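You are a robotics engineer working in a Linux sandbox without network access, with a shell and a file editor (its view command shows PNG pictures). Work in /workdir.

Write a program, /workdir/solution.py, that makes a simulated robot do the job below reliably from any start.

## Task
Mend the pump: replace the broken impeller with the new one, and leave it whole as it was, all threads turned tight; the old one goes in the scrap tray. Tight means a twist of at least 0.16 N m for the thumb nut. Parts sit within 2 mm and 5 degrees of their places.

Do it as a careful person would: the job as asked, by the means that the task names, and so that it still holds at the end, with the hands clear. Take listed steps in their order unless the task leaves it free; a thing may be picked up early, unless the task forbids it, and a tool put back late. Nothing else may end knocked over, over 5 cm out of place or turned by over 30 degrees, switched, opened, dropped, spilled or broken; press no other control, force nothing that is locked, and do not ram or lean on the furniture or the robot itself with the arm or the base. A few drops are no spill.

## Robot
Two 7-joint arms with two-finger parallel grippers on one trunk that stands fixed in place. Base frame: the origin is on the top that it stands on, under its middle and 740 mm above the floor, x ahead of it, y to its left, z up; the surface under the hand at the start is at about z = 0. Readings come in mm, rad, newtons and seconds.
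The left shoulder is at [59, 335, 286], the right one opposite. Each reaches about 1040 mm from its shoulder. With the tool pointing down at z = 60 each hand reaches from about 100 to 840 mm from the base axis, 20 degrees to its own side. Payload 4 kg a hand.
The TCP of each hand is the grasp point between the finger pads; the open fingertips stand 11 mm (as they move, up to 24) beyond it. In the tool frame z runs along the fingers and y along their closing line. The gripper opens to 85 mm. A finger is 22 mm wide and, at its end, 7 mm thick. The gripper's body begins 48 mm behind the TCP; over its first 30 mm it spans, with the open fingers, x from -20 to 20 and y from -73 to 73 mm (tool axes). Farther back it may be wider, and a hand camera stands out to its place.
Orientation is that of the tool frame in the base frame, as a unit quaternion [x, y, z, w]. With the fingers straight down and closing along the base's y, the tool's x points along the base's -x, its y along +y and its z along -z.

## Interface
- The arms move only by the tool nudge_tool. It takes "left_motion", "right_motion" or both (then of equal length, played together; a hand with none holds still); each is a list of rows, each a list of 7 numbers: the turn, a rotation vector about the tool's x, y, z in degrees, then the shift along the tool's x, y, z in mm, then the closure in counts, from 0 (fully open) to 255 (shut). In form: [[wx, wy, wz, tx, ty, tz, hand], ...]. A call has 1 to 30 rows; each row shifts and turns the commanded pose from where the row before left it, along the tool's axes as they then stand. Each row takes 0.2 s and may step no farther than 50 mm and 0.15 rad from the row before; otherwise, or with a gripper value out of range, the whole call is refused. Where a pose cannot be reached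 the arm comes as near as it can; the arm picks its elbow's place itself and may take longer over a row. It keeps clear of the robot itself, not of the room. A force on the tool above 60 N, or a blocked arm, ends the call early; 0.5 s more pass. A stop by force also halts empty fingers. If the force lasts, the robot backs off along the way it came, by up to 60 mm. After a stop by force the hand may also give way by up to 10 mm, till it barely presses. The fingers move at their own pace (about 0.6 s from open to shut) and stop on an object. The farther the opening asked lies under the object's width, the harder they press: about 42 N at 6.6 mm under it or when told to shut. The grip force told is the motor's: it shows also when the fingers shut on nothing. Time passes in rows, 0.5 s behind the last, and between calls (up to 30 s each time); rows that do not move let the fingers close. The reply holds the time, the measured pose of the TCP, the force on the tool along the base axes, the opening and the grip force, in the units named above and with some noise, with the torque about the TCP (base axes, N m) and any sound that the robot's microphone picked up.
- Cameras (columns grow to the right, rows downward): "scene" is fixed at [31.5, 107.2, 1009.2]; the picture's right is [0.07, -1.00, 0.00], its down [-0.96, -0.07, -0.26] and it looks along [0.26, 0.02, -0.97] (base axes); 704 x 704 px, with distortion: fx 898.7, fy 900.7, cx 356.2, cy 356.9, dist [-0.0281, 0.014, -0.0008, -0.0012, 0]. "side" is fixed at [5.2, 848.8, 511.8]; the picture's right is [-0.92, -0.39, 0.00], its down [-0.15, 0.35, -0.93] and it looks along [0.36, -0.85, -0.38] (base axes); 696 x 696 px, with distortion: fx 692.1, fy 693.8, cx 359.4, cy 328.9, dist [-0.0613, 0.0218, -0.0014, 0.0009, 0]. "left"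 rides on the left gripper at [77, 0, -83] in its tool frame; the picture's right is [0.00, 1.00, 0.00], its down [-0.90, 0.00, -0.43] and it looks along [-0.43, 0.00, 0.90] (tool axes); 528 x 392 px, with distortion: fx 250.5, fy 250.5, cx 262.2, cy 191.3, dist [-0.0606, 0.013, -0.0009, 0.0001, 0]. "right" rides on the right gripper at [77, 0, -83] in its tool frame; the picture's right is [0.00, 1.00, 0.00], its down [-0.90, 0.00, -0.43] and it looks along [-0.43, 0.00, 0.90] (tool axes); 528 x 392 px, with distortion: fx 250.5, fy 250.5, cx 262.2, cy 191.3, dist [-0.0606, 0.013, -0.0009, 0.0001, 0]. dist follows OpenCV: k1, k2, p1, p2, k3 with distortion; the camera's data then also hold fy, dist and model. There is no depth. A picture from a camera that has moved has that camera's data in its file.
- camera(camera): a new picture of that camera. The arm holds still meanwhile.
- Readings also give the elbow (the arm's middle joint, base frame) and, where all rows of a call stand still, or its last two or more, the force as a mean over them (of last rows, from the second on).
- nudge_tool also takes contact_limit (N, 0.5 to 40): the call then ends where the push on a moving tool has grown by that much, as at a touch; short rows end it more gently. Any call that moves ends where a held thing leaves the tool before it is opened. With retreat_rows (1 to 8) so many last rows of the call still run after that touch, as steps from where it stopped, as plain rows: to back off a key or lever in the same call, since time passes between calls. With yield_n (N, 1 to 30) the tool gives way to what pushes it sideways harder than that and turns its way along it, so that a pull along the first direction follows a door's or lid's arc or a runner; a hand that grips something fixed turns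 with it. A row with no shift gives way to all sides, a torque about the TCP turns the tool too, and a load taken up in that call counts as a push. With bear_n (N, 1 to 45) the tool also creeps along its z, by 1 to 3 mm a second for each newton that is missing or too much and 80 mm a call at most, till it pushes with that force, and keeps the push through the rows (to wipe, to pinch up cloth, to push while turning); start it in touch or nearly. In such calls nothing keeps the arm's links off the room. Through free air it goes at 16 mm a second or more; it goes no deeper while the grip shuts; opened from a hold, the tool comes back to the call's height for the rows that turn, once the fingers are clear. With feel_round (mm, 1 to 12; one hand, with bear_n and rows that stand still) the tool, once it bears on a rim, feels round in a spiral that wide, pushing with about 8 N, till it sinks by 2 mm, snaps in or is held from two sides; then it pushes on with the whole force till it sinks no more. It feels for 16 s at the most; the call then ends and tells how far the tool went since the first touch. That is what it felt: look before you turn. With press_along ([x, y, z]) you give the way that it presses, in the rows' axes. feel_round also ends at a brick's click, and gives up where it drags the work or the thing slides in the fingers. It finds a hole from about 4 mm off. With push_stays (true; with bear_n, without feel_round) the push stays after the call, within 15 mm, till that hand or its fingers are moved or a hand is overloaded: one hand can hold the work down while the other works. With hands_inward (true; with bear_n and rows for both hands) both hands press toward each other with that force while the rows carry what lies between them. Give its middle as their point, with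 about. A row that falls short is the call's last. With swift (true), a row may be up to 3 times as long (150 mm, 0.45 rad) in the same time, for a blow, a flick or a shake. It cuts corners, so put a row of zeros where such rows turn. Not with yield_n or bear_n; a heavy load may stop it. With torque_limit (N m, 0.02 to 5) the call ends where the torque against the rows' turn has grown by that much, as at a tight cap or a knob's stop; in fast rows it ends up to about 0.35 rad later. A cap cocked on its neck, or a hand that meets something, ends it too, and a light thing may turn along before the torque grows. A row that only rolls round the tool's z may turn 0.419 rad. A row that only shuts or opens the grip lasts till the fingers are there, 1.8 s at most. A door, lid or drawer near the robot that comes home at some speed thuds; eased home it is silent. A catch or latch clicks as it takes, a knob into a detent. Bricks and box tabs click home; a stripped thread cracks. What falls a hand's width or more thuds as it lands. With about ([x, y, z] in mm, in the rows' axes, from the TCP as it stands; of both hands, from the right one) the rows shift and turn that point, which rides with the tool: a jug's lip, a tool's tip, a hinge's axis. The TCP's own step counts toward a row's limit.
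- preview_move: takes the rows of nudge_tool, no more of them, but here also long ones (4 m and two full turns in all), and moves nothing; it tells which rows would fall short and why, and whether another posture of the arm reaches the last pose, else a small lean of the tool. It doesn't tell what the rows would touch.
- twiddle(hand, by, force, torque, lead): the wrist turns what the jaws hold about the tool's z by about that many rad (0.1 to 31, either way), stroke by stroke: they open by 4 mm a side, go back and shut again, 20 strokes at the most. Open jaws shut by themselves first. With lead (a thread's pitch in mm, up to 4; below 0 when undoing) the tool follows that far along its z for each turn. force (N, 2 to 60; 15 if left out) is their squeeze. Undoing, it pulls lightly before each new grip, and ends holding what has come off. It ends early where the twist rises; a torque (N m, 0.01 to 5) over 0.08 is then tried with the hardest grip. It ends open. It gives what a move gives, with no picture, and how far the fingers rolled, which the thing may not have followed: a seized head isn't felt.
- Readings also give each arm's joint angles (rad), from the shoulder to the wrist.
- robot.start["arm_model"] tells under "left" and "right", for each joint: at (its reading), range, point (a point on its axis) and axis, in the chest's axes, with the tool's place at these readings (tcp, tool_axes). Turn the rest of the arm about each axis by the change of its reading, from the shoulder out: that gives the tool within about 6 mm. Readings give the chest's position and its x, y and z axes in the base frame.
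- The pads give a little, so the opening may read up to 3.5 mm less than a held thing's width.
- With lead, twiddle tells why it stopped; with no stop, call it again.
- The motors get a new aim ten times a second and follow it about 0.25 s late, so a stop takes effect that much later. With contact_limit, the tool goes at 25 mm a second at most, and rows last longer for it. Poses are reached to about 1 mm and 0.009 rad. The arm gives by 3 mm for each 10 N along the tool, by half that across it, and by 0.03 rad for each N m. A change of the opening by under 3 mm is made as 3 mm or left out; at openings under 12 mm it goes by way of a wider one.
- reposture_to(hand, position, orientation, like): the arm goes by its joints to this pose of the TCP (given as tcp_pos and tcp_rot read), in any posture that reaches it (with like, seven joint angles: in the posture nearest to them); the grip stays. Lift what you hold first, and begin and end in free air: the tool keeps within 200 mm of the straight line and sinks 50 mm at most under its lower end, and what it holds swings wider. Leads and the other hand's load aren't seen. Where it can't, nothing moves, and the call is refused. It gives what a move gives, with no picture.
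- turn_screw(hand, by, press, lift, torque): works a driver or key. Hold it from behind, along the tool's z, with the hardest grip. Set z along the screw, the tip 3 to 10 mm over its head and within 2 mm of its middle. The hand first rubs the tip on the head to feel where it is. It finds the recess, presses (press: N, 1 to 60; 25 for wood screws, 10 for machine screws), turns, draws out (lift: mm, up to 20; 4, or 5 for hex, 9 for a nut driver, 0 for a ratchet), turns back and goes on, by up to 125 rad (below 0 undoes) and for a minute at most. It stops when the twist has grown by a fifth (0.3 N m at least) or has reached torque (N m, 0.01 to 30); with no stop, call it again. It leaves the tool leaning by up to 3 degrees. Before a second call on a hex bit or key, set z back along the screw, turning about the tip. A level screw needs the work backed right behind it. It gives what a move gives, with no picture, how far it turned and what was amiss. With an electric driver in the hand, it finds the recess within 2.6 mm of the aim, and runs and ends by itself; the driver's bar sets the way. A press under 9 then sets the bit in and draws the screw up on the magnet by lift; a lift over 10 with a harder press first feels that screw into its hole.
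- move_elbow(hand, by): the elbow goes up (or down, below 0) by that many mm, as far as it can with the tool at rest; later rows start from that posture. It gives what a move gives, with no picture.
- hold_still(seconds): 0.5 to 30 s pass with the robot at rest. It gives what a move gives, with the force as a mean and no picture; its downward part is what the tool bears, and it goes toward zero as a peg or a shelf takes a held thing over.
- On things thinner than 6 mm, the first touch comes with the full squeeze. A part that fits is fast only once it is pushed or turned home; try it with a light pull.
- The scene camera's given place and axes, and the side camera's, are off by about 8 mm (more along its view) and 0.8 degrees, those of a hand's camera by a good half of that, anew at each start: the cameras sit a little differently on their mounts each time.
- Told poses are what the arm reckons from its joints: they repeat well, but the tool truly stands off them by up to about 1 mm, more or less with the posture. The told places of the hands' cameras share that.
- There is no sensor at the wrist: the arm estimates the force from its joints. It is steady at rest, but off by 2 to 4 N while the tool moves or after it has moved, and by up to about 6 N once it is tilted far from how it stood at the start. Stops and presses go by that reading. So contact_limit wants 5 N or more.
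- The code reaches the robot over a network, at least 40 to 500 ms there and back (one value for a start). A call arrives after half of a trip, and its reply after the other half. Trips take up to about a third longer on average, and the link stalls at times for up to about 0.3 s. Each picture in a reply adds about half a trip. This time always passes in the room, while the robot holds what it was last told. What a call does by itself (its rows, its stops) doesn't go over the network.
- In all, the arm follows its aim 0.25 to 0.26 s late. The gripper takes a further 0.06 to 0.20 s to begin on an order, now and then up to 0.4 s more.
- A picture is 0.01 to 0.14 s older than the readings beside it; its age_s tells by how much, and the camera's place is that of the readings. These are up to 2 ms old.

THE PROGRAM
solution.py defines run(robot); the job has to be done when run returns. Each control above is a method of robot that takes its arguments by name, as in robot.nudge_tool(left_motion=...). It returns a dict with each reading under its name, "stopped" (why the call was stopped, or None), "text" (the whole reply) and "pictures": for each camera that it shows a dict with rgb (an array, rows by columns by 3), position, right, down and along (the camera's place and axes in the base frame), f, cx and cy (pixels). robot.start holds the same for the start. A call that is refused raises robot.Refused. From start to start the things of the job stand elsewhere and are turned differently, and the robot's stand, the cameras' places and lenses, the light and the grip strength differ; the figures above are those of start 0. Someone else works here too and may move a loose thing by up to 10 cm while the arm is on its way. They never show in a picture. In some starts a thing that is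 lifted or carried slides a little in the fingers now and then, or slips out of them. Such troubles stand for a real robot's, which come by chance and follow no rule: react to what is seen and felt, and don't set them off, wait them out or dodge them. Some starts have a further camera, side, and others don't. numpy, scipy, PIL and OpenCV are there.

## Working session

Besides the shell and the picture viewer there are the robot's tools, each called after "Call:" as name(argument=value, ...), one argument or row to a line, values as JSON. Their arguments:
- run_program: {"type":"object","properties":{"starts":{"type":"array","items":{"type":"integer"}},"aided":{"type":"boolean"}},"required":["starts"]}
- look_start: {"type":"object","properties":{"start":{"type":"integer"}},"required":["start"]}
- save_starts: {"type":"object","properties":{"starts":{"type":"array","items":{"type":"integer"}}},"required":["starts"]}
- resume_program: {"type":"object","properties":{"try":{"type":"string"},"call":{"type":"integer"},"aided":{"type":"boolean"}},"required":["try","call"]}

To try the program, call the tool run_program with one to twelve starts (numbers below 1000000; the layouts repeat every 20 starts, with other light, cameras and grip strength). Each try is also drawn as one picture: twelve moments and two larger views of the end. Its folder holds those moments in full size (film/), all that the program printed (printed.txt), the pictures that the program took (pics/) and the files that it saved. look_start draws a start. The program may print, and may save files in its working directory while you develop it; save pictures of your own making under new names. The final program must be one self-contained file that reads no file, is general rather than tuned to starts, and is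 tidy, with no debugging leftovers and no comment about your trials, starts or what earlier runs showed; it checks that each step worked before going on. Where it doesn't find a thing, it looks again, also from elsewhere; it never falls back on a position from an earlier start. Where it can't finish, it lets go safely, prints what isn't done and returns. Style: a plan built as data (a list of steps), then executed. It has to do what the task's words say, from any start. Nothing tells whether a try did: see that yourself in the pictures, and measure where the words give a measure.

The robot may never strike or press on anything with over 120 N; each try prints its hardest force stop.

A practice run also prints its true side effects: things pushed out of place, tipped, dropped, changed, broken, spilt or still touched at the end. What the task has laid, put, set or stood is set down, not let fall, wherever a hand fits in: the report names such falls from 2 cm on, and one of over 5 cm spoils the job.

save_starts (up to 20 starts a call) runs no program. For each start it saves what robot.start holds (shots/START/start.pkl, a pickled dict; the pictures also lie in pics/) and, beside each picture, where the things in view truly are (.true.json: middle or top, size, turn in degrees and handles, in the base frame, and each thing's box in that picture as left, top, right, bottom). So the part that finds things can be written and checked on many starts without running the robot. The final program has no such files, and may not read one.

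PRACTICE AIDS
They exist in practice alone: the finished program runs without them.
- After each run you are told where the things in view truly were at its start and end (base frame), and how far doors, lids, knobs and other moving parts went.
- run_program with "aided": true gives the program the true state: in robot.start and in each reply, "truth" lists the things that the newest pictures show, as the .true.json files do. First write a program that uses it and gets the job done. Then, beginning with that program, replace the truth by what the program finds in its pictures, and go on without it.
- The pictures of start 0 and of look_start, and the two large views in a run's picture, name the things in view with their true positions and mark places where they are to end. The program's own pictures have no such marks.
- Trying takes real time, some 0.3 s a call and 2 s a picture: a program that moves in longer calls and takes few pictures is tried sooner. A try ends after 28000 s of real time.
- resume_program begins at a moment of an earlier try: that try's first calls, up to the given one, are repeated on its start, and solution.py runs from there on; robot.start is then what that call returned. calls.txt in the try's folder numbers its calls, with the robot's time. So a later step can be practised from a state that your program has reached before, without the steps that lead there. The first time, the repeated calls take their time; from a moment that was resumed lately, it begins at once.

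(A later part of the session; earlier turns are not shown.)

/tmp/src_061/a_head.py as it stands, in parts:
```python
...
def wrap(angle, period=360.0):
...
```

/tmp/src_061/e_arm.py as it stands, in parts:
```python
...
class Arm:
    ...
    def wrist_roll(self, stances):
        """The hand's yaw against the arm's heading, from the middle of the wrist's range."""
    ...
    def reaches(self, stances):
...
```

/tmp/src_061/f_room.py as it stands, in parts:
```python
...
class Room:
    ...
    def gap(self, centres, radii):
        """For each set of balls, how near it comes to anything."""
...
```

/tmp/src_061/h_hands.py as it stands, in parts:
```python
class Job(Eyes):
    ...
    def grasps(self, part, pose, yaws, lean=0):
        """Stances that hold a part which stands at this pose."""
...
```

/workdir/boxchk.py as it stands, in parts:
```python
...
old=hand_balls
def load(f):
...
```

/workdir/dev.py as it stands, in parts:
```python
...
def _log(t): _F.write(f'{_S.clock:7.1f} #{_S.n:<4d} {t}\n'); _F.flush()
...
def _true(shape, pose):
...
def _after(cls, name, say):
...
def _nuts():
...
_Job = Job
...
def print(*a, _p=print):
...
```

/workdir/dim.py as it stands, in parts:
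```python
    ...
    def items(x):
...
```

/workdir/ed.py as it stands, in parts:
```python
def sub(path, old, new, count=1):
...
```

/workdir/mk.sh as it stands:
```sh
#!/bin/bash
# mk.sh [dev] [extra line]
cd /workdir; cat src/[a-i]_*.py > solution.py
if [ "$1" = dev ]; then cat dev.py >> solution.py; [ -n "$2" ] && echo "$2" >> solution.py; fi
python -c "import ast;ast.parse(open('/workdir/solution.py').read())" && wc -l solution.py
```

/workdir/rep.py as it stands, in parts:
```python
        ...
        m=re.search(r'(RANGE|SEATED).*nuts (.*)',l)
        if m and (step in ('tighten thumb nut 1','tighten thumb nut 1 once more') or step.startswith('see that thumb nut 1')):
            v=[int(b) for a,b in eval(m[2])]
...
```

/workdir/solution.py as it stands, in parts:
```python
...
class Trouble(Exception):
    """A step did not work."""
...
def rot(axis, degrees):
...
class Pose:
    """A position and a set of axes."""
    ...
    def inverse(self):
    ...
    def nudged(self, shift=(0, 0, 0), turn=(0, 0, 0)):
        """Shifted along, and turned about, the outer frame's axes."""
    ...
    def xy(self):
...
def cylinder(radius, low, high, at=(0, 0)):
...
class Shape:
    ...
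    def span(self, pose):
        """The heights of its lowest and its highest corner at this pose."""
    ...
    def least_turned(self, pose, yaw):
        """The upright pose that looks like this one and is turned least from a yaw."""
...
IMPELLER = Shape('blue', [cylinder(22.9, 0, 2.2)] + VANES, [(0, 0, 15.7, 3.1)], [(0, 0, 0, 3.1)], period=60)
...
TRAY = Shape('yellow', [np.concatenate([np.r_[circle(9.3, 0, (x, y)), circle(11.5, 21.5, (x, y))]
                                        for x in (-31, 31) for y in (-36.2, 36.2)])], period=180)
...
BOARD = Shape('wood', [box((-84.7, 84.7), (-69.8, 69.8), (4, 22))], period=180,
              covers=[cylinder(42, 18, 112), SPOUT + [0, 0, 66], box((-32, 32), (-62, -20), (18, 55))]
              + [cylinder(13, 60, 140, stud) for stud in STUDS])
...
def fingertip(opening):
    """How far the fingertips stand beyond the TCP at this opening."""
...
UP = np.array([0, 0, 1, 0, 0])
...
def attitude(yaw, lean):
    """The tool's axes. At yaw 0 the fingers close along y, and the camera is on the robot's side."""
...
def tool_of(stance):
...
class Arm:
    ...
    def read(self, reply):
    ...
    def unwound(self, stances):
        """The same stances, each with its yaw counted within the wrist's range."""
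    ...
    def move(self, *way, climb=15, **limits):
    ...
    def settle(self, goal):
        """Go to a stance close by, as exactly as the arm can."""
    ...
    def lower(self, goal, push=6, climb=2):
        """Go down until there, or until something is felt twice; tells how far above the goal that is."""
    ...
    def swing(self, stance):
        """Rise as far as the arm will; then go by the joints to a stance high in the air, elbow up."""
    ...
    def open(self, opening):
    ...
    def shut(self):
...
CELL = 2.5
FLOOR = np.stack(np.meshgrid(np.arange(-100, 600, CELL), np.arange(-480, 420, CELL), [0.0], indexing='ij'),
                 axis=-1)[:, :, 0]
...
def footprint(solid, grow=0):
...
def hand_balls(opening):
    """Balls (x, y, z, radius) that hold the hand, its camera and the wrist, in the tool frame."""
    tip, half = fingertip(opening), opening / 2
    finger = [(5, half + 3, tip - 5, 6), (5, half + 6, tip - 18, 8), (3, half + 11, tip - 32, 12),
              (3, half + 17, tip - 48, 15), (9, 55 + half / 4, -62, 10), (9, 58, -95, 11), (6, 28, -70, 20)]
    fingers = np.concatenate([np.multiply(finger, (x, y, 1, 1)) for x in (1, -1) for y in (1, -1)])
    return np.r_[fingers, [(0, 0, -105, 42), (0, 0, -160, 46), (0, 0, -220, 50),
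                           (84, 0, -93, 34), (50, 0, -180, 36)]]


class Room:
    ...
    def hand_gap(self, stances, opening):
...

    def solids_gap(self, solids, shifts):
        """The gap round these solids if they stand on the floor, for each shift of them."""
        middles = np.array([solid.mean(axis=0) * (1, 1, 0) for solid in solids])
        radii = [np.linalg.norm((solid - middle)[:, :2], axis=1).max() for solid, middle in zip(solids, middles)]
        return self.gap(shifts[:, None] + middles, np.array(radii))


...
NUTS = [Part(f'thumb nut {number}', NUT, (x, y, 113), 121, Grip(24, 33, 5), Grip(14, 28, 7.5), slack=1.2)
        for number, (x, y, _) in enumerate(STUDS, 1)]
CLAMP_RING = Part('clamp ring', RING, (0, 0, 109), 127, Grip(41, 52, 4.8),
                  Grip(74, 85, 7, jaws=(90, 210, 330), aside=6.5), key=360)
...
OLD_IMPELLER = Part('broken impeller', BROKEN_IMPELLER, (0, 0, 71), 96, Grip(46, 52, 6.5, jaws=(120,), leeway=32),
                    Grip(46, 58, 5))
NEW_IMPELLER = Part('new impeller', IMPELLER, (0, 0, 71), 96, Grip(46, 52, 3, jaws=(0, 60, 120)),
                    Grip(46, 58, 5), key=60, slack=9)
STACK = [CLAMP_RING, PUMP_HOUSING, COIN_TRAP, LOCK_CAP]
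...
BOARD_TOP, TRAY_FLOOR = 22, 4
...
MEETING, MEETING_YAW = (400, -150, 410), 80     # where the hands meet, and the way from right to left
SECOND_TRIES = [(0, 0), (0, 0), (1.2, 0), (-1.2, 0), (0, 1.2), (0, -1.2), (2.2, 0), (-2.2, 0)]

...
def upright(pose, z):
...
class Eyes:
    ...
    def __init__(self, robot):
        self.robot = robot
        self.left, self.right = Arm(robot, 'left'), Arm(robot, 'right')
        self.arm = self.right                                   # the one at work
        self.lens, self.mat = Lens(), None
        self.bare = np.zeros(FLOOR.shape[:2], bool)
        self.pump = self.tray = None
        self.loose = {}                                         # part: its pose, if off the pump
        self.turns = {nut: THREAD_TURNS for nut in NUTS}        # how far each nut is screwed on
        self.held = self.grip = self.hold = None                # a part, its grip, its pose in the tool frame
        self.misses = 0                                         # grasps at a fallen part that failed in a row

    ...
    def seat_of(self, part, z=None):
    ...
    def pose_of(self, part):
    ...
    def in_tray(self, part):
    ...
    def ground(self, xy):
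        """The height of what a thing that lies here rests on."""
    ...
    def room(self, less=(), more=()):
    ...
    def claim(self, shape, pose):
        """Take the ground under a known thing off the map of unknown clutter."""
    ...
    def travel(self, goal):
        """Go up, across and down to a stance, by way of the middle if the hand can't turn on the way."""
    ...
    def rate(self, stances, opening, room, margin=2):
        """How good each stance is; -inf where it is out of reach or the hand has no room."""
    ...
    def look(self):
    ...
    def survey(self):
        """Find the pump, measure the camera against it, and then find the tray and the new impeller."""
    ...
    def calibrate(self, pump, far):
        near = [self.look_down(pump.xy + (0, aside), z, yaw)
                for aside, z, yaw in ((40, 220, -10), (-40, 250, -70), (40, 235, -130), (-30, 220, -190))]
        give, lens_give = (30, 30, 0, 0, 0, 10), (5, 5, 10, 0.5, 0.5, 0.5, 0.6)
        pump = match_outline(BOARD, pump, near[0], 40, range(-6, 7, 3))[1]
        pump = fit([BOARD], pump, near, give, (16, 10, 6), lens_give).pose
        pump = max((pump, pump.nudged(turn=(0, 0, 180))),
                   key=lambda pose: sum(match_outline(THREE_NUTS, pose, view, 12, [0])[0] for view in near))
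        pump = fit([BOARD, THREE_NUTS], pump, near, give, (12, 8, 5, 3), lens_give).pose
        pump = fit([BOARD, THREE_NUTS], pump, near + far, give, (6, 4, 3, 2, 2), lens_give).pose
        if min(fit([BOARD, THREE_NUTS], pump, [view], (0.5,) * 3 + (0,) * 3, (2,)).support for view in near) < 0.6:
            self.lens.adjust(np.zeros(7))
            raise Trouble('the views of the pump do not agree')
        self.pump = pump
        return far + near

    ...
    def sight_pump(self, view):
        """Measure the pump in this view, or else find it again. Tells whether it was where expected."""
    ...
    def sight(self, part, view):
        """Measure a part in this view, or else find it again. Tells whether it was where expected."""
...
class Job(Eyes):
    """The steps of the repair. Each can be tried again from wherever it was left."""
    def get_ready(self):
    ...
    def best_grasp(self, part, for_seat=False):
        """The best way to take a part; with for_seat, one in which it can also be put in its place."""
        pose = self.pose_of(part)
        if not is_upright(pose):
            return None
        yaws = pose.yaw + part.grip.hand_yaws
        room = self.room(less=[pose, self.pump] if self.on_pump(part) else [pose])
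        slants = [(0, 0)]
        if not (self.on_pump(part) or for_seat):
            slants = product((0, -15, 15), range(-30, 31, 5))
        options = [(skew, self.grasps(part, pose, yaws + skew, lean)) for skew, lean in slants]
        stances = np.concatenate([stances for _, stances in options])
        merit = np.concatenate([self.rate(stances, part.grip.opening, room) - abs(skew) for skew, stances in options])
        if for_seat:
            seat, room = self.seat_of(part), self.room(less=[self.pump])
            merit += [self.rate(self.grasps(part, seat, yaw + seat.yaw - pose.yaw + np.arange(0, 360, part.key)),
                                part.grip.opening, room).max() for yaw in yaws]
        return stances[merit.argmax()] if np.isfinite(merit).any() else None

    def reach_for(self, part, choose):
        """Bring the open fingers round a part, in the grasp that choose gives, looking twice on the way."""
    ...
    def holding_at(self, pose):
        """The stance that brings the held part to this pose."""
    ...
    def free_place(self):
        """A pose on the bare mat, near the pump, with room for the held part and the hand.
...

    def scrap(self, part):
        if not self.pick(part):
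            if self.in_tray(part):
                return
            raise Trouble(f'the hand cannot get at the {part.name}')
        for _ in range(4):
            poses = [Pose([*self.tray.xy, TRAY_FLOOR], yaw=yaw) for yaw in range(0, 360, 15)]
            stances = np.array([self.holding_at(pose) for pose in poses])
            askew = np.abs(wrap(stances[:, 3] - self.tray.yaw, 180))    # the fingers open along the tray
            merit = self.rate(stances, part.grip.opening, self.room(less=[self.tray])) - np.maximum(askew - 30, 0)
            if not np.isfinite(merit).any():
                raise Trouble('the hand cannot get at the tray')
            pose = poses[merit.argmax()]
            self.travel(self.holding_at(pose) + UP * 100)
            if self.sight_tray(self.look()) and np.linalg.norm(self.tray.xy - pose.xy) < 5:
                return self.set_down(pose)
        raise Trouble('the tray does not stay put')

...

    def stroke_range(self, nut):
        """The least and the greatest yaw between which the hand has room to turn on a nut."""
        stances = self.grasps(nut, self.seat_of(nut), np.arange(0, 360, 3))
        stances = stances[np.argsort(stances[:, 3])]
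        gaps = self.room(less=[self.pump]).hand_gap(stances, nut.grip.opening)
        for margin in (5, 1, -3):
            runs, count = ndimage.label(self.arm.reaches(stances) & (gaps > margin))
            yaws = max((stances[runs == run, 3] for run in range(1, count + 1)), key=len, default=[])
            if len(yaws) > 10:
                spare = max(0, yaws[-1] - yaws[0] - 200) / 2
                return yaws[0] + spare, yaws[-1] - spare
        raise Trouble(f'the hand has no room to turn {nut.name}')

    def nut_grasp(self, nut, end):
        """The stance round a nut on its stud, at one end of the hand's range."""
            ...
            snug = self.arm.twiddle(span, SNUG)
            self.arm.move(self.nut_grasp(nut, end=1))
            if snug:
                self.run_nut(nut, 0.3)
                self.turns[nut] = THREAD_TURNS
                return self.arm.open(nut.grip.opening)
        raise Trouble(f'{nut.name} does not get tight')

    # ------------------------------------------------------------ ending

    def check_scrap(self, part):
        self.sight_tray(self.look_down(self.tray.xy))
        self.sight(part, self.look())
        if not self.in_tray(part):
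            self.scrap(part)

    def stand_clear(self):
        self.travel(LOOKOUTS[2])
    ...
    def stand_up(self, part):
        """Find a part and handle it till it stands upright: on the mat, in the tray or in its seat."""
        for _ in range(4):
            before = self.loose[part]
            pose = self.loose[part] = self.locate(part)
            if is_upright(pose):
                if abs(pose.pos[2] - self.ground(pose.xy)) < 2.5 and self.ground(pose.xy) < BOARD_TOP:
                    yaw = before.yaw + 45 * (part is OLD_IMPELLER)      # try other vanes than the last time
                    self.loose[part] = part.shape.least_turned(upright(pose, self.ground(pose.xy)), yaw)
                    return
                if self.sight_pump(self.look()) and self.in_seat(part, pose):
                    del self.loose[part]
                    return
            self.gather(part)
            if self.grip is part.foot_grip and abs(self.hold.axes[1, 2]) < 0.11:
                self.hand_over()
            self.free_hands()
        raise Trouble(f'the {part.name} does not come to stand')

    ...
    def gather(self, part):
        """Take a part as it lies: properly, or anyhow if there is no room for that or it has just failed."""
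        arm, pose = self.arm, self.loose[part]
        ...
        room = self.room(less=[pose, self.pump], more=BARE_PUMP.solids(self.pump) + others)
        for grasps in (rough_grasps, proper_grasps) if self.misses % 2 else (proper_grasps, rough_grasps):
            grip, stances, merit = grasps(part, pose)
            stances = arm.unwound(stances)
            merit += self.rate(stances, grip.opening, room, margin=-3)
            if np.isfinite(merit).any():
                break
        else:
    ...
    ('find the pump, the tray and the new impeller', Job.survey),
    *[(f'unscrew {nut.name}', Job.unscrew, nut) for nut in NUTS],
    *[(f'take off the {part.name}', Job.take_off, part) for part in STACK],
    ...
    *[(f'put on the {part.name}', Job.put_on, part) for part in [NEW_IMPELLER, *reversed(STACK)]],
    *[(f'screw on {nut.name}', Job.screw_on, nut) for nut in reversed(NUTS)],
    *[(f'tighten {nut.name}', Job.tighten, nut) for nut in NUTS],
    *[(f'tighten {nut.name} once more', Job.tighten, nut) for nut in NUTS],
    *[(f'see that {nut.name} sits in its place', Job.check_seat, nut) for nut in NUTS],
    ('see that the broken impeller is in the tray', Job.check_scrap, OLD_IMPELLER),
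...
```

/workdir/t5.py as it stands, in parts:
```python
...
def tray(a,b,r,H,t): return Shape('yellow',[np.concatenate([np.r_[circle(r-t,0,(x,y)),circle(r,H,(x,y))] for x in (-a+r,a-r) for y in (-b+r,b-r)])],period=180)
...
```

```bash
cd /workdir; cat > mc.py <<'EOF'
import pickle,glob,numpy as np,sys,collections
from multiprocessing import Pool
exec(open(sys.argv[1]).read())
np.set_printoptions(precision=0,suppress=True)
class R: start=pickle.load(open('shots/0/start.pkl','rb'))
DY={0:100,1:100,2:100,5:100,17:100,9:50,14:50,11:-50}
def states():
    seen={}
    for d in sorted(glob.glob('runs/0[45]*'),reverse=True):
        s=int(d.split('start')[1])
        if s%20 in seen: continue
        fs=[f for f in sorted(glob.glob(d+'/state_*.pkl')) if pickle.load(open(f,'rb'))['words']=='put on the new impeller']
        if fs: seen[s%20]=fs[0]
    return sorted(seen.items())
ST=states()
def foot(shape,pose): return footprint(pose(shape.pieces[0]))
def sample(seed):
    g=np.random.default_rng(seed); s,f=ST[seed%len(ST)]; dy=DY.get(s,0)
    j=Job(R); d=pickle.load(open(f,'rb'))
    j.bare=np.unpackbits(d['bare'])[:j.bare.size].reshape(j.bare.shape)>0
    zone=(FLOOR[...,0]>70)&(FLOOR[...,0]<452)&(FLOOR[...,1]>-262+dy)&(FLOOR[...,1]<168+dy)
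    j.bare|=zone&(FLOOR[...,1]<150+dy)
    def draw(shape,yaws,others):
        for _ in range(300):
            p=Pose([g.uniform(100,452),g.uniform(-262,168)+dy,0],yaw=g.uniform(*yaws)); m=foot(shape,p)
            if (m&~zone).any() or np.hypot(*p.xy)<125 or (m&footprint(cylinder(90,0,1))).any(): continue
            if all(CELL*dist[m].min()>gap for dist,gap in others): return p,ndimage.distance_transform_edt(~m)
        return None,None
    while True:
        pump,dp=draw(BOARD,(-125,-60),[]); tray,dt=draw(TRAY,(0,180),[(dp,20)])
        if not tray: continue
        imp,_=draw(IMPELLER,(0,60),[(dp,45),(dt,40)])
        if imp: break
    j.pump,j.tray=pump,tray; j.loose[NEW_IMPELLER]=imp
    j.claim(BOARD,pump); j.claim(TRAY,tray); j.claim(IMPELLER,imp)
    return j,dy
def at(j,st): j.arm.stance=j.arm.unwound(st); j.arm.tool=tool_of(st)
def grab(j,part,st,grip=None):
    pose=j.pose_of(part); at(j,st); j.held,j.grip,j.hold=part,grip or part.grip,j.arm.tool.inverse()*pose; j.loose[part]=pose
def down(j,part):
    p=j.free_place(); at(j,j.holding_at(p)); j.held=None; j.loose[part]=p
exec(open('mc_plan.py').read())
def one(seed):
    j,dy=sample(seed); tag=f'{seed} dy={dy} pump={j.pump.xy} {j.pump.yaw:.0f} tray={j.tray.xy} {j.tray.yaw:.0f} imp={j.loose[NEW_IMPELLER].xy} {j.loose[NEW_IMPELLER].yaw:.0f}'
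    notes=[]
    try: plan(j,notes)
    except Trouble as e: return str(e),tag,notes
    return None,tag,notes
if __name__=='__main__':
    seeds=range(int(sys.argv[2])) if len(sys.argv)==3 else map(int,sys.argv[2:])
    with Pool() as p: res=p.map(one,list(seeds),1)
    print(collections.Counter(r[0] for r in res)); print(collections.Counter(n for r in res for n in r[2]))
    for r in sorted((r for r in res if r[0]),key=lambda r:r[0])[:45]: print(r[0][9:],'|',r[1],r[2])
EOF
cat > mc_plan.py <<'EOF'
def fetch(j,part,notes):
    for _ in range(2):
        g=j.best_grasp(part,True)
        if g is not None: return grab(j,part,g)
        g=j.best_grasp(part)
        if g is None: break
        notes.append('regrasp '+part.name); grab(j,part,g); down(j,part)
    raise Trouble('the hand cannot fetch '+part.name)
def plan(j,notes):
    for n in NUTS:
        a,b=j.stroke_range(n)
        if b-a<60: notes.append('short stroke')
        grab(j,n,j.nut_grasp(n,1)); down(j,n)
    for p in STACK:
        g=j.best_grasp(p)
        if g is None: raise Trouble('the hand cannot take off '+p.name)
        grab(j,p,g); down(j,p)
    p=OLD_IMPELLER; g=j.best_grasp(p)
    if g is None: raise Trouble('the hand cannot take off '+p.name)
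    grab(j,p,g)
    poses=[Pose([*j.tray.xy,TRAY_FLOOR],yaw=y) for y in range(0,360,15)]
    st=np.array([j.holding_at(q) for q in poses]); m=j.rate(st,p.grip.opening,j.room(less=[j.tray]))
    if not np.isfinite(m).any(): raise Trouble('the hand cannot get at the tray')
    j.held=None; j.loose[p]=poses[m.argmax()]
    for p in [NEW_IMPELLER,*STACK[::-1],*NUTS[::-1]]:
        fetch(j,p,notes); j.held=None; del j.loose[p]
EOF
nproc; time python mc.py solution.py 300
```

```text
2
Still running in the background as job /tmp/bash_jobs.1000/93abd930eff1 (pid 12681).
```

```bash
cat /tmp/bash_jobs.1000/93abd930eff1/stdout /tmp/bash_jobs.1000/93abd930eff1/stderr
```

```text
2
Counter({None: 231, 'the hand cannot get at the tray': 54, 'the hand has no room to turn thumb nut 3': 13, 'the hand has no room to turn thumb nut 1': 1, 'there is no room for the housing': 1})
Counter({'regrasp new impeller': 61, 'short stroke': 3})
cannot get at the tray | 5 dy=0 pump=[346. -69.] -73 tray=[ 183. -124.] 144 imp=[105. 139.] 5 []
cannot get at the tray | 23 dy=0 pump=[344.  14.] -117 tray=[ 171. -168.] 129 imp=[122. -66.] 18 []
cannot get at the tray | 25 dy=-50 pump=[291. -55.] -74 tray=[ 163. -194.] 15 imp=[ 316. -224.] 40 []
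cannot get at the tray | 33 dy=0 pump=[256. -18.] -66 tray=[ 140. -115.] 3 imp=[372.  84.] 1 []
cannot get at the tray | 36 dy=0 pump=[242.  32.] -92 tray=[ 150. -121.] 74 imp=[ 297. -144.] 24 []
cannot get at the tray | 39 dy=0 pump=[277. -30.] -116 tray=[ 153. -163.] 169 imp=[ 379. -211.] 51 []
cannot get at the tray | 43 dy=0 pump=[ 365. -149.] -98 tray=[ 198. -142.] 76 imp=[206. -25.] 3 ['short stroke']
cannot get at the tray | 44 dy=0 pump=[197.  32.] -75 tray=[ 201. -199.] 139 imp=[378. 127.] 12 []
cannot get at the tray | 50 dy=0 pump=[232.  42.] -121 tray=[ 183. -156.] 81 imp=[ 375. -208.] 35 []
cannot get at the tray | 57 dy=0 pump=[341. -61.] -70 tray=[ 219. -181.] 87 imp=[ 327. -231.] 15 []
cannot get at the tray | 60 dy=0 pump=[212.  30.] -124 tray=[ 171. -173.] 121 imp=[419. -55.] 55 []
cannot get at the tray | 70 dy=0 pump=[234.  49.] -104 tray=[ 204. -150.] 164 imp=[346. -71.] 54 []
cannot get at the tray | 74 dy=0 pump=[336. -19.] -91 tray=[ 136. -175.] 46 imp=[417. 138.] 38 []
cannot get at the tray | 75 dy=0 pump=[241.  25.] -71 tray=[ 251. -185.] 179 imp=[ 419. -154.] 5 []
cannot get at the tray | 81 dy=0 pump=[315. -71.] -92 tray=[ 150. -138.] 46 imp=[106. 109.] 15 []
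cannot get at the tray | 90 dy=0 pump=[231.  31.] -91 tray=[ 241. -200.] 16 imp=[ 409. -182.] 31 []
cannot get at the tray | 107 dy=0 pump=[328. -57.] -92 tray=[ 138. -137.] 104 imp=[148.  21.] 11 []
cannot get at the tray | 108 dy=0 pump=[318. -33.] -89 tray=[ 244. -209.] 180 imp=[ 166. -113.] 13 []
cannot get at the tray | 113 dy=50 pump=[315. -14.] -60 tray=[ 201. -148.] 50 imp=[173. 179.] 51 []
cannot get at the tray | 114 dy=0 pump=[348.  -0.] -83 tray=[ 138. -193.] 2 imp=[ 296. -190.] 19 []
cannot get at the tray | 115 dy=0 pump=[347.  -2.] -90 tray=[ 252. -197.] 33 imp=[188. -38.] 10 []
cannot get at the tray | 127 dy=-50 pump=[211. -60.] -98 tray=[ 199. -255.] 100 imp=[373.  42.] 14 []
cannot get at the tray | 132 dy=0 pump=[377. -87.] -92 tray=[ 196. -170.] 31 imp=[426.  93.] 26 []
cannot get at the tray | 143 dy=0 pump=[330.  42.] -68 tray=[ 236. -212.] 81 imp=[ 144. -112.] 47 []
cannot get at the tray | 146 dy=0 pump=[224.   7.] -85 tray=[ 192. -181.] 59 imp=[ 344. -232.] 27 []
cannot get at the tray | 148 dy=0 pump=[324. -26.] -77 tray=[ 133. -137.] 48 imp=[ 290. -228.] 1 []
cannot get at the tray | 156 dy=0 pump=[221.  70.] -84 tray=[ 278. -197.] 168 imp=[394. -99.] 29 []
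cannot get at the tray | 157 dy=100 pump=[278.  60.] -100 tray=[121. 213.] 179 imp=[400. -51.] 39 []
cannot get at the tray | 160 dy=0 pump=[295.  -8.] -102 tray=[ 248. -178.] 100 imp=[ 130. -128.] 33 []
cannot get at the tray | 176 dy=0 pump=[ 345. -105.] -83 tray=[ 168. -209.] 173 imp=[160.  61.] 42 []
cannot get at the tray | 180 dy=0 pump=[303.  25.] -89 tray=[ 173. -186.] 95 imp=[ 350. -157.] 55 []
cannot get at the tray | 181 dy=50 pump=[218.  35.] -63 tray=[ 134. -154.] 60 imp=[ 291. -136.] 38 []
cannot get at the tray | 183 dy=0 pump=[352.   7.] -74 tray=[ 137. -180.] 89 imp=[172. 144.] 6 []
cannot get at the tray | 186 dy=0 pump=[293.  11.] -68 tray=[ 144. -151.] 95 imp=[ 421. -169.] 48 []
cannot get at the tray | 189 dy=0 pump=[291. -85.] -70 tray=[ 164. -211.] 85 imp=[157. 101.] 26 []
cannot get at the tray | 190 dy=0 pump=[330.  -9.] -67 tray=[ 206. -214.] 86 imp=[125.  33.] 21 []
cannot get at the tray | 196 dy=0 pump=[313.  20.] -73 tray=[ 229. -169.] 6 imp=[129.  57.] 2 []
cannot get at the tray | 204 dy=100 pump=[304. 128.] -77 tray=[143. -92.] 110 imp=[388. -61.] 11 []
cannot get at the tray | 215 dy=50 pump=[260.  37.] -68 tray=[ 188. -134.] 140 imp=[ 298. -169.] 43 []
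cannot get at the tray | 216 dy=0 pump=[310.  26.] -62 tray=[ 136. -110.] 80 imp=[ 296. -202.] 26 []
cannot get at the tray | 223 dy=0 pump=[210.  38.] -112 tray=[ 118. -178.] 7 imp=[406.  31.] 30 []
cannot get at the tray | 236 dy=0 pump=[359. -90.] -86 tray=[ 177. -165.] 34 imp=[328. 126.] 7 []
cannot get at the tray | 245 dy=0 pump=[243. -60.] -118 tray=[ 166. -204.] 58 imp=[ 364. -196.] 36 []
cannot get at the tray | 248 dy=0 pump=[330.  52.] -122 tray=[ 224. -160.] 94 imp=[ 392. -145.] 32 []
cannot get at the tray | 251 dy=0 pump=[231.  -2.] -109 tray=[ 168. -200.] 82 imp=[392. 102.] 1 []

real	10m52.497s
user	20m47.035s
sys	0m35.251s
```

```bash
cd /workdir; cat > q.py <<'EOF'
import sys; sys.argv=['x']
exec(open('boxchk.py').read().split("if __name__")[0])
hand_balls=lambda o: np.r_[old(o),[(-38,0,-100,26)]]
f=dict(states())[3]; j=load(f); p=NEW_IMPELLER; pose=j.loose[p]; room=j.room(less=[pose])
res=[]
for yaw in range(0,360,5):
    for lean in range(-40,41,5):
        st=j.grasps(p,pose,[yaw],lean)
        if not j.arm.reaches(st)[0]: continue
        b=hand_balls(52); c=tool_of(st[0])(b[:,:3]); g=[room.gap(c[k][None,None],b[k,3:])[0] for k in range(len(b))]
        skew=wrap(yaw-pose.yaw-90,60)
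        res.append((round(min(g),1),wrap(yaw),lean,round(skew),b[np.argmin(g)].round().tolist()))
for r in sorted(res,reverse=True)[:14]: print(r)
print(j.arm.wrist_roll(np.array([422,-211,25,0,0.])))
EOF
python q.py; grep -h "SEEK" runs/0[345]*/trace.txt | awk '{n=substr($2,2)+0; if(n>24) print $4,$5,$6}' | sed 's/ ->.*//' | sort | uniq -c
```

```text
(np.float64(20.2), 10.0, 20, -23, [-38.0, 0.0, -100.0, 26.0])
(np.float64(12.2), 5.0, 20, -28, [84.0, 0.0, -93.0, 34.0])
(np.float64(7.8), 10.0, 15, -23, [-38.0, 0.0, -100.0, 26.0])
(np.float64(7.8), 5.0, 15, -28, [-38.0, 0.0, -100.0, 26.0])
(np.float64(3.3), 0.0, 15, 27, [84.0, 0.0, -93.0, 34.0])
(np.float64(-0.4), 0.0, 20, 27, [84.0, 0.0, -93.0, 34.0])
(np.float64(-1.2), -5.0, 15, 22, [84.0, 0.0, -93.0, 34.0])
(np.float64(-2.2), 10.0, 10, -23, [-38.0, 0.0, -100.0, 26.0])
(np.float64(-2.2), 5.0, 10, -28, [-38.0, 0.0, -100.0, 26.0])
(np.float64(-2.2), 0.0, 10, 27, [-38.0, 0.0, -100.0, 26.0])
(np.float64(-2.2), -5.0, 10, 22, [-38.0, 0.0, -100.0, 26.0])
(np.float64(-2.2), -10.0, 10, 17, [-38.0, 0.0, -100.0, 26.0])
(np.float64(-2.2), -15.0, 10, 12, [-38.0, 0.0, -100.0, 26.0])
(np.float64(-2.2), -120.0, -35, 27, [9.0, 62.0, -62.0, 10.0])
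134.97930307961389
      1 the broken impeller
      9 the clamp ring
      2 the coin trap
      1 the housing
      1 the pump
      3 the thumb nut
```

```bash
cd /workdir; cat ed.py; cp -r src /tmp/src_064; cat > e26.py <<'EOF'
from ed import *
sub(F,"(84, 0, -93, 34), (50, 0, -180, 36)]]","(84, 0, -93, 34), (50, 0, -180, 36), (-38, 0, -100, 26)]]")
sub(F,'''    def solids_gap(self''','''    def floor_gap(self, solid):
        """The gap round a convex solid that stands on the floor."""
        return self.levels[0][1][footprint(solid)].min()

    def solids_gap(self''')
sub(G,"""        self.pump = self.tray = None
""","""        self.pump = self.tray = None
        self.home = None                                        # where the pump stood at first
""")
sub(G,"""        self.pump = pump
        return far + near""","""        self.pump = self.home = pump
        return far + near""")
sub(H,"slants = product((0, -15, 15), range(-30, 31, 5))","slants = product(range(-24, 25, 12), range(-30, 31, 5))")
sub(H,'''    def scrap(self, part):
''','''    def tipped(self, pose, lean):
        """A pose of the held part tipped about the fingers' closing line, its lowest corner as high as its foot was."""
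        tipped = pose.nudged(turn=lean * (pose * self.hold.inverse()).axes[:, 1])
        return tipped.nudged((0, 0, pose.pos[2] - self.held.shape.span(tipped)[0]))

    def scrap(self, part):
''')
sub(H,"""            poses = [Pose([*self.tray.xy, TRAY_FLOOR], yaw=yaw) for yaw in range(0, 360, 15)]
""","""            poses = [self.tipped(Pose([*self.tray.xy, TRAY_FLOOR], yaw=yaw), lean)
                     for yaw, lean in product(range(0, 360, 15), range(-30, 31, 5))]
""")
sub(H,'''    def stroke_range(self, nut):
        """The least and the greatest yaw between which the hand has room to turn on a nut."""
        stances = self.grasps(nut, self.seat_of(nut), np.arange(0, 360, 3))
        stances = stances[np.argsort(stances[:, 3])]
        gaps = self.room(less=[self.pump]).hand_gap(stances, nut.grip.opening)
        for margin in (5, 1, -3):
            runs, count = ndimage.label(self.arm.reaches(stances) & (gaps > margin))
            yaws = max((stances[runs == run, 3] for run in range(1, count + 1)), key=len, default=[])
            if len(yaws) > 10:
''','''    def free_yaws(self, nut, room, margin, shift=(0, 0)):
        """The longest run of yaws, 3 degrees apart, at which the hand has room on a nut that is shifted so."""
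        stances = self.grasps(nut, self.seat_of(nut).nudged((*shift, 0)), np.arange(0, 360, 3))
        stances = stances[np.argsort(stances[:, 3])]
        runs, count = ndimage.label(self.arm.reaches(stances) & (room.hand_gap(stances, nut.grip.opening) > margin))
        return max((stances[runs == run, 3] for run in range(1, count + 1)), key=len, default=[])

    def stroke_range(self, nut):
        """The least and the greatest yaw between which the hand has room to turn on a nut."""
        room = self.room(less=[self.pump])
        for margin in (5, 1, -3, -12):
            yaws = self.free_yaws(nut, room, margin)
            if len(yaws) > 10:
''')
sub(H,'''    # ------------------------------------------------------------ ending
''','''    # ------------------------------------------------------------ shifting the pump

    def make_room(self):
        """If the hand has too little room on a nut, slide the pump as short a way as will give it more."""
        room, board = self.room(less=[self.pump]), self.pump(BOARD.pieces[0])
        for shift in np.array(sorted(product(range(-70, 71, 10), repeat=2), key=np.linalg.norm)):
            if shift.any() and room.floor_gap(np.r_[board, board + (*shift, 0)]) < 3:
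                continue
            if all(len(self.free_yaws(nut, room, 5, shift + creep)) > 20 for nut in NUTS for creep in CREEP):
                return self.slide_pump(self.pump.xy + shift)

    def put_back(self):
        self.slide_pump(self.home.xy)

    def sliding_grasp(self, xy):
        """A grasp of the clamp ring, between the nuts, that has room both here and with the pump at xy."""
        here = self.grasps(CLAMP_RING, self.seat_of(CLAMP_RING), self.pump.yaw + np.arange(0, 360, 60))
        there, room = here + np.r_[xy - self.pump.xy, 0, 0, 0], self.room(less=[self.pump])
        merit = sum(self.rate(stances, CLAMP_RING.grip.opening, room) for stances in (here, there))
        return here[merit.argmax()] if np.isfinite(merit).any() else None

    def slide_pump(self, xy):
        arm = self.arm
        if np.linalg.norm(xy - self.pump.xy) < 8:
            return
        if not self.reach_for(CLAMP_RING, lambda: self.sliding_grasp(xy)):
            raise Trouble('the hand cannot get at the pump')
        arm.shut()
        start = arm.stance
        arm.move(start + np.r_[xy - self.pump.xy, 0, 0, 0], contact_limit=20)
        self.pump = self.pump.nudged((*(arm.stance - start)[:2], 0))
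        arm.open(CLAMP_RING.grip.opening)
        if not self.sight_pump(self.look()) or np.linalg.norm(xy - self.pump.xy) > 8:
            raise Trouble('the pump has not followed the hand')

    # ------------------------------------------------------------ ending
''')
sub(G,"SECOND_TRIES =","CREEP = [(10, 0), (-10, 0), (0, 10), (0, -10)]  # how far the pump may wander while its nuts are worked\nSECOND_TRIES =")
sub(H,'''        """Find a part and handle it till it stands upright: on the mat, in the tray or in its seat."""''',
'''        """Find a part and handle it till it stands upright where the hand can get at it, or in its place."""''')
sub(H,"""                    self.loose[part] = part.shape.least_turned(upright(pose, self.ground(pose.xy)), yaw)
                    return
                if self.sight_pump""","""                    self.loose[part] = part.shape.least_turned(upright(pose, self.ground(pose.xy)), yaw)
                    if part is OLD_IMPELLER and self.in_tray(part) or self.best_grasp(part) is not None:
                        return
                elif self.sight_pump""")
sub(H,"""        for grasps in (rough_grasps, proper_grasps) if self.misses % 2 else (proper_grasps, rough_grasps):
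""","""        kinds = (rough_grasps, proper_grasps) if self.misses % 2 else (proper_grasps, rough_grasps)
        for grasps, margin in zip((*kinds, rough_grasps), (-3, -3, -16)):      # last, feeling its way among things
""")
sub(H,"grip.opening, room, margin=-3)","grip.opening, room, margin)")
sub(I,"""    *[(f'unscrew""","""    ('make room round the pump', Job.make_room),
    *[(f'unscrew""")
sub(I,"""    *[(f'see that {nut""","""    ('slide the pump back to where it stood', Job.put_back),
    *[(f'see that {nut""")
EOF
python e26.py && ./mk.sh && awk 'length>120{print FILENAME": "FNR}' solution.py
cat > mc_plan.py <<'EOF'
def slide(j,xy):
    if np.linalg.norm(xy-j.pump.xy)<8: return
    if j.sliding_grasp(xy) is None: raise Trouble('the hand cannot get at the pump')
    j.slid=np.linalg.norm(xy-j.pump.xy); j.pump=Pose([*xy,0],j.pump.axes)
Job.slide_pump=slide
def fetch(j,part,notes):
    for _ in range(2):
        g=j.best_grasp(part,True)
        if g is not None: return grab(j,part,g)
        g=j.best_grasp(part)
        if g is None: break
        notes.append('regrasp '+part.name); grab(j,part,g); down(j,part)
    raise Trouble('the hand cannot fetch '+part.name)
def plan(j,notes):
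    j.slid=0; j.home=j.pump; j.make_room()
    if j.slid: notes.append(f'slid {j.slid//20*20:.0f}')
    for n in NUTS:
        a,b=j.stroke_range(n)
        if b-a<60: notes.append('short stroke')
        grab(j,n,j.nut_grasp(n,1)); down(j,n)
    for p in STACK:
        g=j.best_grasp(p)
        if g is None: raise Trouble('the hand cannot take off '+p.name)
        grab(j,p,g); down(j,p)
    p=OLD_IMPELLER; g=j.best_grasp(p)
    if g is None: raise Trouble('the hand cannot take off '+p.name)
    grab(j,p,g)
    ls=list(product(range(0,360,15),range(-30,31,5))); poses=[j.tipped(Pose([*j.tray.xy,TRAY_FLOOR],yaw=y),l) for y,l in ls]
    st=np.array([j.holding_at(q) for q in poses]); m=j.rate(st,p.grip.opening,j.room(less=[j.tray]))-np.maximum(np.abs(wrap(st[:,3]-j.tray.yaw,180))-30,0)
    if not np.isfinite(m).any(): raise Trouble('the hand cannot get at the tray')
    if ls[m.argmax()][1]: notes.append(f'tip {abs(ls[m.argmax()][1])}')
    if abs(wrap(st[m.argmax(),3]-j.tray.yaw,180))>45: notes.append('askew')
    j.held=None; j.loose[p]=upright(poses[m.argmax()],4)
    for p in [NEW_IMPELLER,*STACK[::-1],*NUTS[::-1]]:
        fetch(j,p,notes); j.held=None; del j.loose[p]
    j.put_back()
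EOF
cat > q.py <<'EOF'
import sys,time; sys.argv=['x']
exec(open('boxchk.py').read().split("if __name__")[0])
def slide(j,xy): j.sh=xy-j.pump.xy; j.g=j.sliding_grasp(xy); j.pump=Pose([*xy,0],j.pump.axes)
Job.slide_pump=slide
for s,f in states():
    j=load(f); j.sh=None; t=time.time(); gap=j.room(less=[j.pump]).floor_gap(j.pump(BOARD.pieces[0])); j.make_room(); t=time.time()-t
    h=j.best_grasp(NEW_IMPELLER)
    print(s,j.sh,f'gap {gap:.0f} t {t:.1f}',[int(np.diff(j.stroke_range(n))[0]) for n in NUTS],j.g is not None,h is not None and h[3:])
EOF
python q.py
```

```text
def sub(path, old, new, count=1):
    s=open(path).read(); assert old in s, (path, old[:60]); open(path,'w').write(s.replace(old,new,count))
def cut(path, start, end, new):
    s=open(path).read(); a=s.index(start); b=s.index(end,a) if end else len(s); open(path,'w').write(s[:a]+new+s[b:])
A,B,C,D,E,F,G,H,I=['src/'+n+'.py' for n in 'a_head b_shapes c_view d_fit e_arm f_room g_job h_hands i_plan'.split()]
1694 solution.py
0 [0. 0.] gap 19 t 0.1 [200, 200, 200] True [-26.   5.]
1 [0. 0.] gap 65 t 0.1 [168, 200, 200] True [-168.    0.]
2 [0. 0.] gap 49 t 0.1 [180, 200, 200] True [-84.   0.]
3 [0. 0.] gap 46 t 0.1 [200, 200, 200] True [ 9. 20.]
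4 [0. 0.] gap 51 t 0.1 [200, 200, 200] True [-110.    0.]
5 [0. 0.] gap 47 t 0.1 [200, 200, 200] True [-81.   0.]
6 [0. 0.] gap 1 t 0.1 [200, 200, 183] True [-141.    0.]
7 [0. 0.] gap 24 t 0.1 [200, 200, 200] True [-110.    5.]
8 [0. 0.] gap 54 t 0.1 [200, 200, 200] True [-46.   0.]
9 [0. 0.] gap 16 t 0.1 [200, 200, 200] True [-134.    0.]
10 [0. 0.] gap 24 t 0.1 [200, 200, 200] True [-92.  15.]
11 [-30.   0.] gap 29 t 0.1 [132, 200, 200] True [-110.   25.]
12 [-20.  20.] gap 31 t 0.1 [171, 200, 200] True [-84.   0.]
13 [0. 0.] gap 21 t 0.1 [165, 200, 200] True [-51.   0.]
14 [0. 0.] gap 30 t 0.1 [200, 200, 200] True [-30.   0.]
15 [0. 0.] gap 69 t 0.1 [162, 200, 200] True [-141.    0.]
16 [0. 0.] gap 29 t 0.1 [198, 200, 200] True [-122.    0.]
17 [0. 0.] gap 49 t 0.1 [200, 200, 200] True [-56.   0.]
18 [0. 0.] gap 41 t 0.1 [200, 200, 200] True [-116.    0.]
19 [0. 0.] gap 16 t 0.1 [200, 200, 200] True [-39.   0.]
```

```bash
cd /workdir; cp solution.py /tmp/new1.py; (python mc.py /tmp/new1.py 300 > /tmp/mc1.txt 2>&1 &) ; cat > stage.py <<'EOF'

# ---- staging of extreme layouts (dev only)
_CASES = {(364, -69): ('tray', (175, -185)), (355, 46): ('tray', (135, -200)), (324, -104): ('tray', (155, -165)),
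          (227, -105, -99): ('pump', (195, -160)), (227, -100, -63): ('pump', (200, -165)), (202, -82): ('pump', (180, -150)),
          (367, -189): ('pump', (382, -189)), (274, -107): (None, None),
          (238, -91): ('nut', (476, -76)), (187, -25): ('nut', (474, -45)), (171, -6): ('nut', (455, -190)), (309, -58): ('nut', (478, 10))}
def _carry(j, a, b, opening):
    arm = j.arm; arm.open(opening); j.travel(a + UP * 60); arm.settle(a + UP * 25); arm.lower(a); arm.shut()
    arm.move(a + UP * 10, climb=3); hi = 215
    arm.move(np.r_[a[:2], hi, a[3:]], np.r_[b[:2], hi, b[3:]], b + UP * 25, climb=8); arm.lower(b - UP * 1); arm.open(opening); arm.move(np.r_[b[:2], hi, b[3:]], climb=6)
def _stage_tray(j, xy):
    best = None; room = j.room(less=[j.tray])
    for side, flip, lean, turn in product((0, 180), (0, 180), (25, -25, 30, -30), range(0, 360, 10)):
        off = rot('z', j.tray.yaw + side) @ [0, 45.5, 11]; yaw = j.tray.yaw + flip
        a = np.r_[np.r_[j.tray.xy, 0] + off - fingertip(4) * attitude(yaw, lean)[:, 2], yaw, lean]
        b = np.r_[np.r_[xy, 0] + rot('z', turn) @ off - fingertip(4) * attitude(yaw + turn, lean)[:, 2], yaw + turn, lean]
        s = j.arm.unwound([a, b]); m = j.rate(s, 22, room, 6).sum()
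        if best is None or m > best[0]: best = m, s
    _log(f'STAGE tray {best}'); assert np.isfinite(best[0]); _carry(j, *best[1], 22)
def _stage_nut(j, xy):
    nut = NUTS[0]; pose = j.loose[nut]; j.sight(nut, j.look()); pose = j.loose[nut]
    s = j.grasps(nut, pose, np.arange(0, 360, 15), 30); a = s[j.rate(s, 33, j.room(less=[pose])).argmax()]
    b = j.grasps(nut, Pose([*xy, 0]), [-8], 30)[0]
    _carry(j, a, b, 33); j.loose[nut] = Pose([xy[0] - 50, xy[1], 0]); _log('STAGED nut')
_Job2 = Job
def Job(robot):
    global PLAN, _J
    j = _Job2(robot); p = [t for t in robot.start['truth'] if 'motor' in t['name']][0]
    kind, xy = min(_CASES.items(), key=lambda c: np.abs(np.subtract(c[0], [*p['centre'][:2], p['yaw']][:len(c[0])])).sum())[1]
    print('case', kind, xy)
    if kind == 'nut':
        PLAN = PLAN[:4] + [('stage', _stage_nut, xy), ('recover', _Job.recover, NUTS[0])] + [s for s in PLAN if s[0] == 'screw on thumb nut 1']
    elif kind:
        j.get_ready(); j.survey(); _log('STAGE')
        if kind == 'tray':
            _stage_tray(j, np.array(xy)); PLAN = [s for s in PLAN if not s[0].startswith(('screw on', 'see that thumb', 'put on the h', 'put on the c'))]
        else: j.slide_pump(np.array(xy))
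        j.arm.swing([*MEETING, -90, 0]); k = _Job(robot); k.left, k.right, k.arm = j.left, j.right, j.right; _J = j = k; PLAN = PLAN[1:]
    return j
_after(_Job, 'slide_pump', lambda j, r, xy: f'  SLID to {xy} pump={j.pump.pos} yaw={j.pump.yaw:.1f} {_true(BOARD, j.pump)} {_nuts()}')
EOF
./mk.sh dev "SHORT = True"; cat stage.py >> solution.py; python -c "import ast;ast.parse(open('/workdir/solution.py').read())" && echo ok; python - <<'EOF'
import json,glob
for s in (3,4,6,8,11,12,13,14,15,16,18,19):
    ok=any('pump motor' in open(f).read() for f in glob.glob(f'/workdir/shots/{s}/pics/*.true.json')); print(s,ok,end='; ')
EOF
```

```text
1832 solution.py
ok
3 True; 4 True; 6 True; 8 True; 11 True; 12 True; 13 True; 14 True; 15 True; 16 True; 18 True; 19 True; 
```

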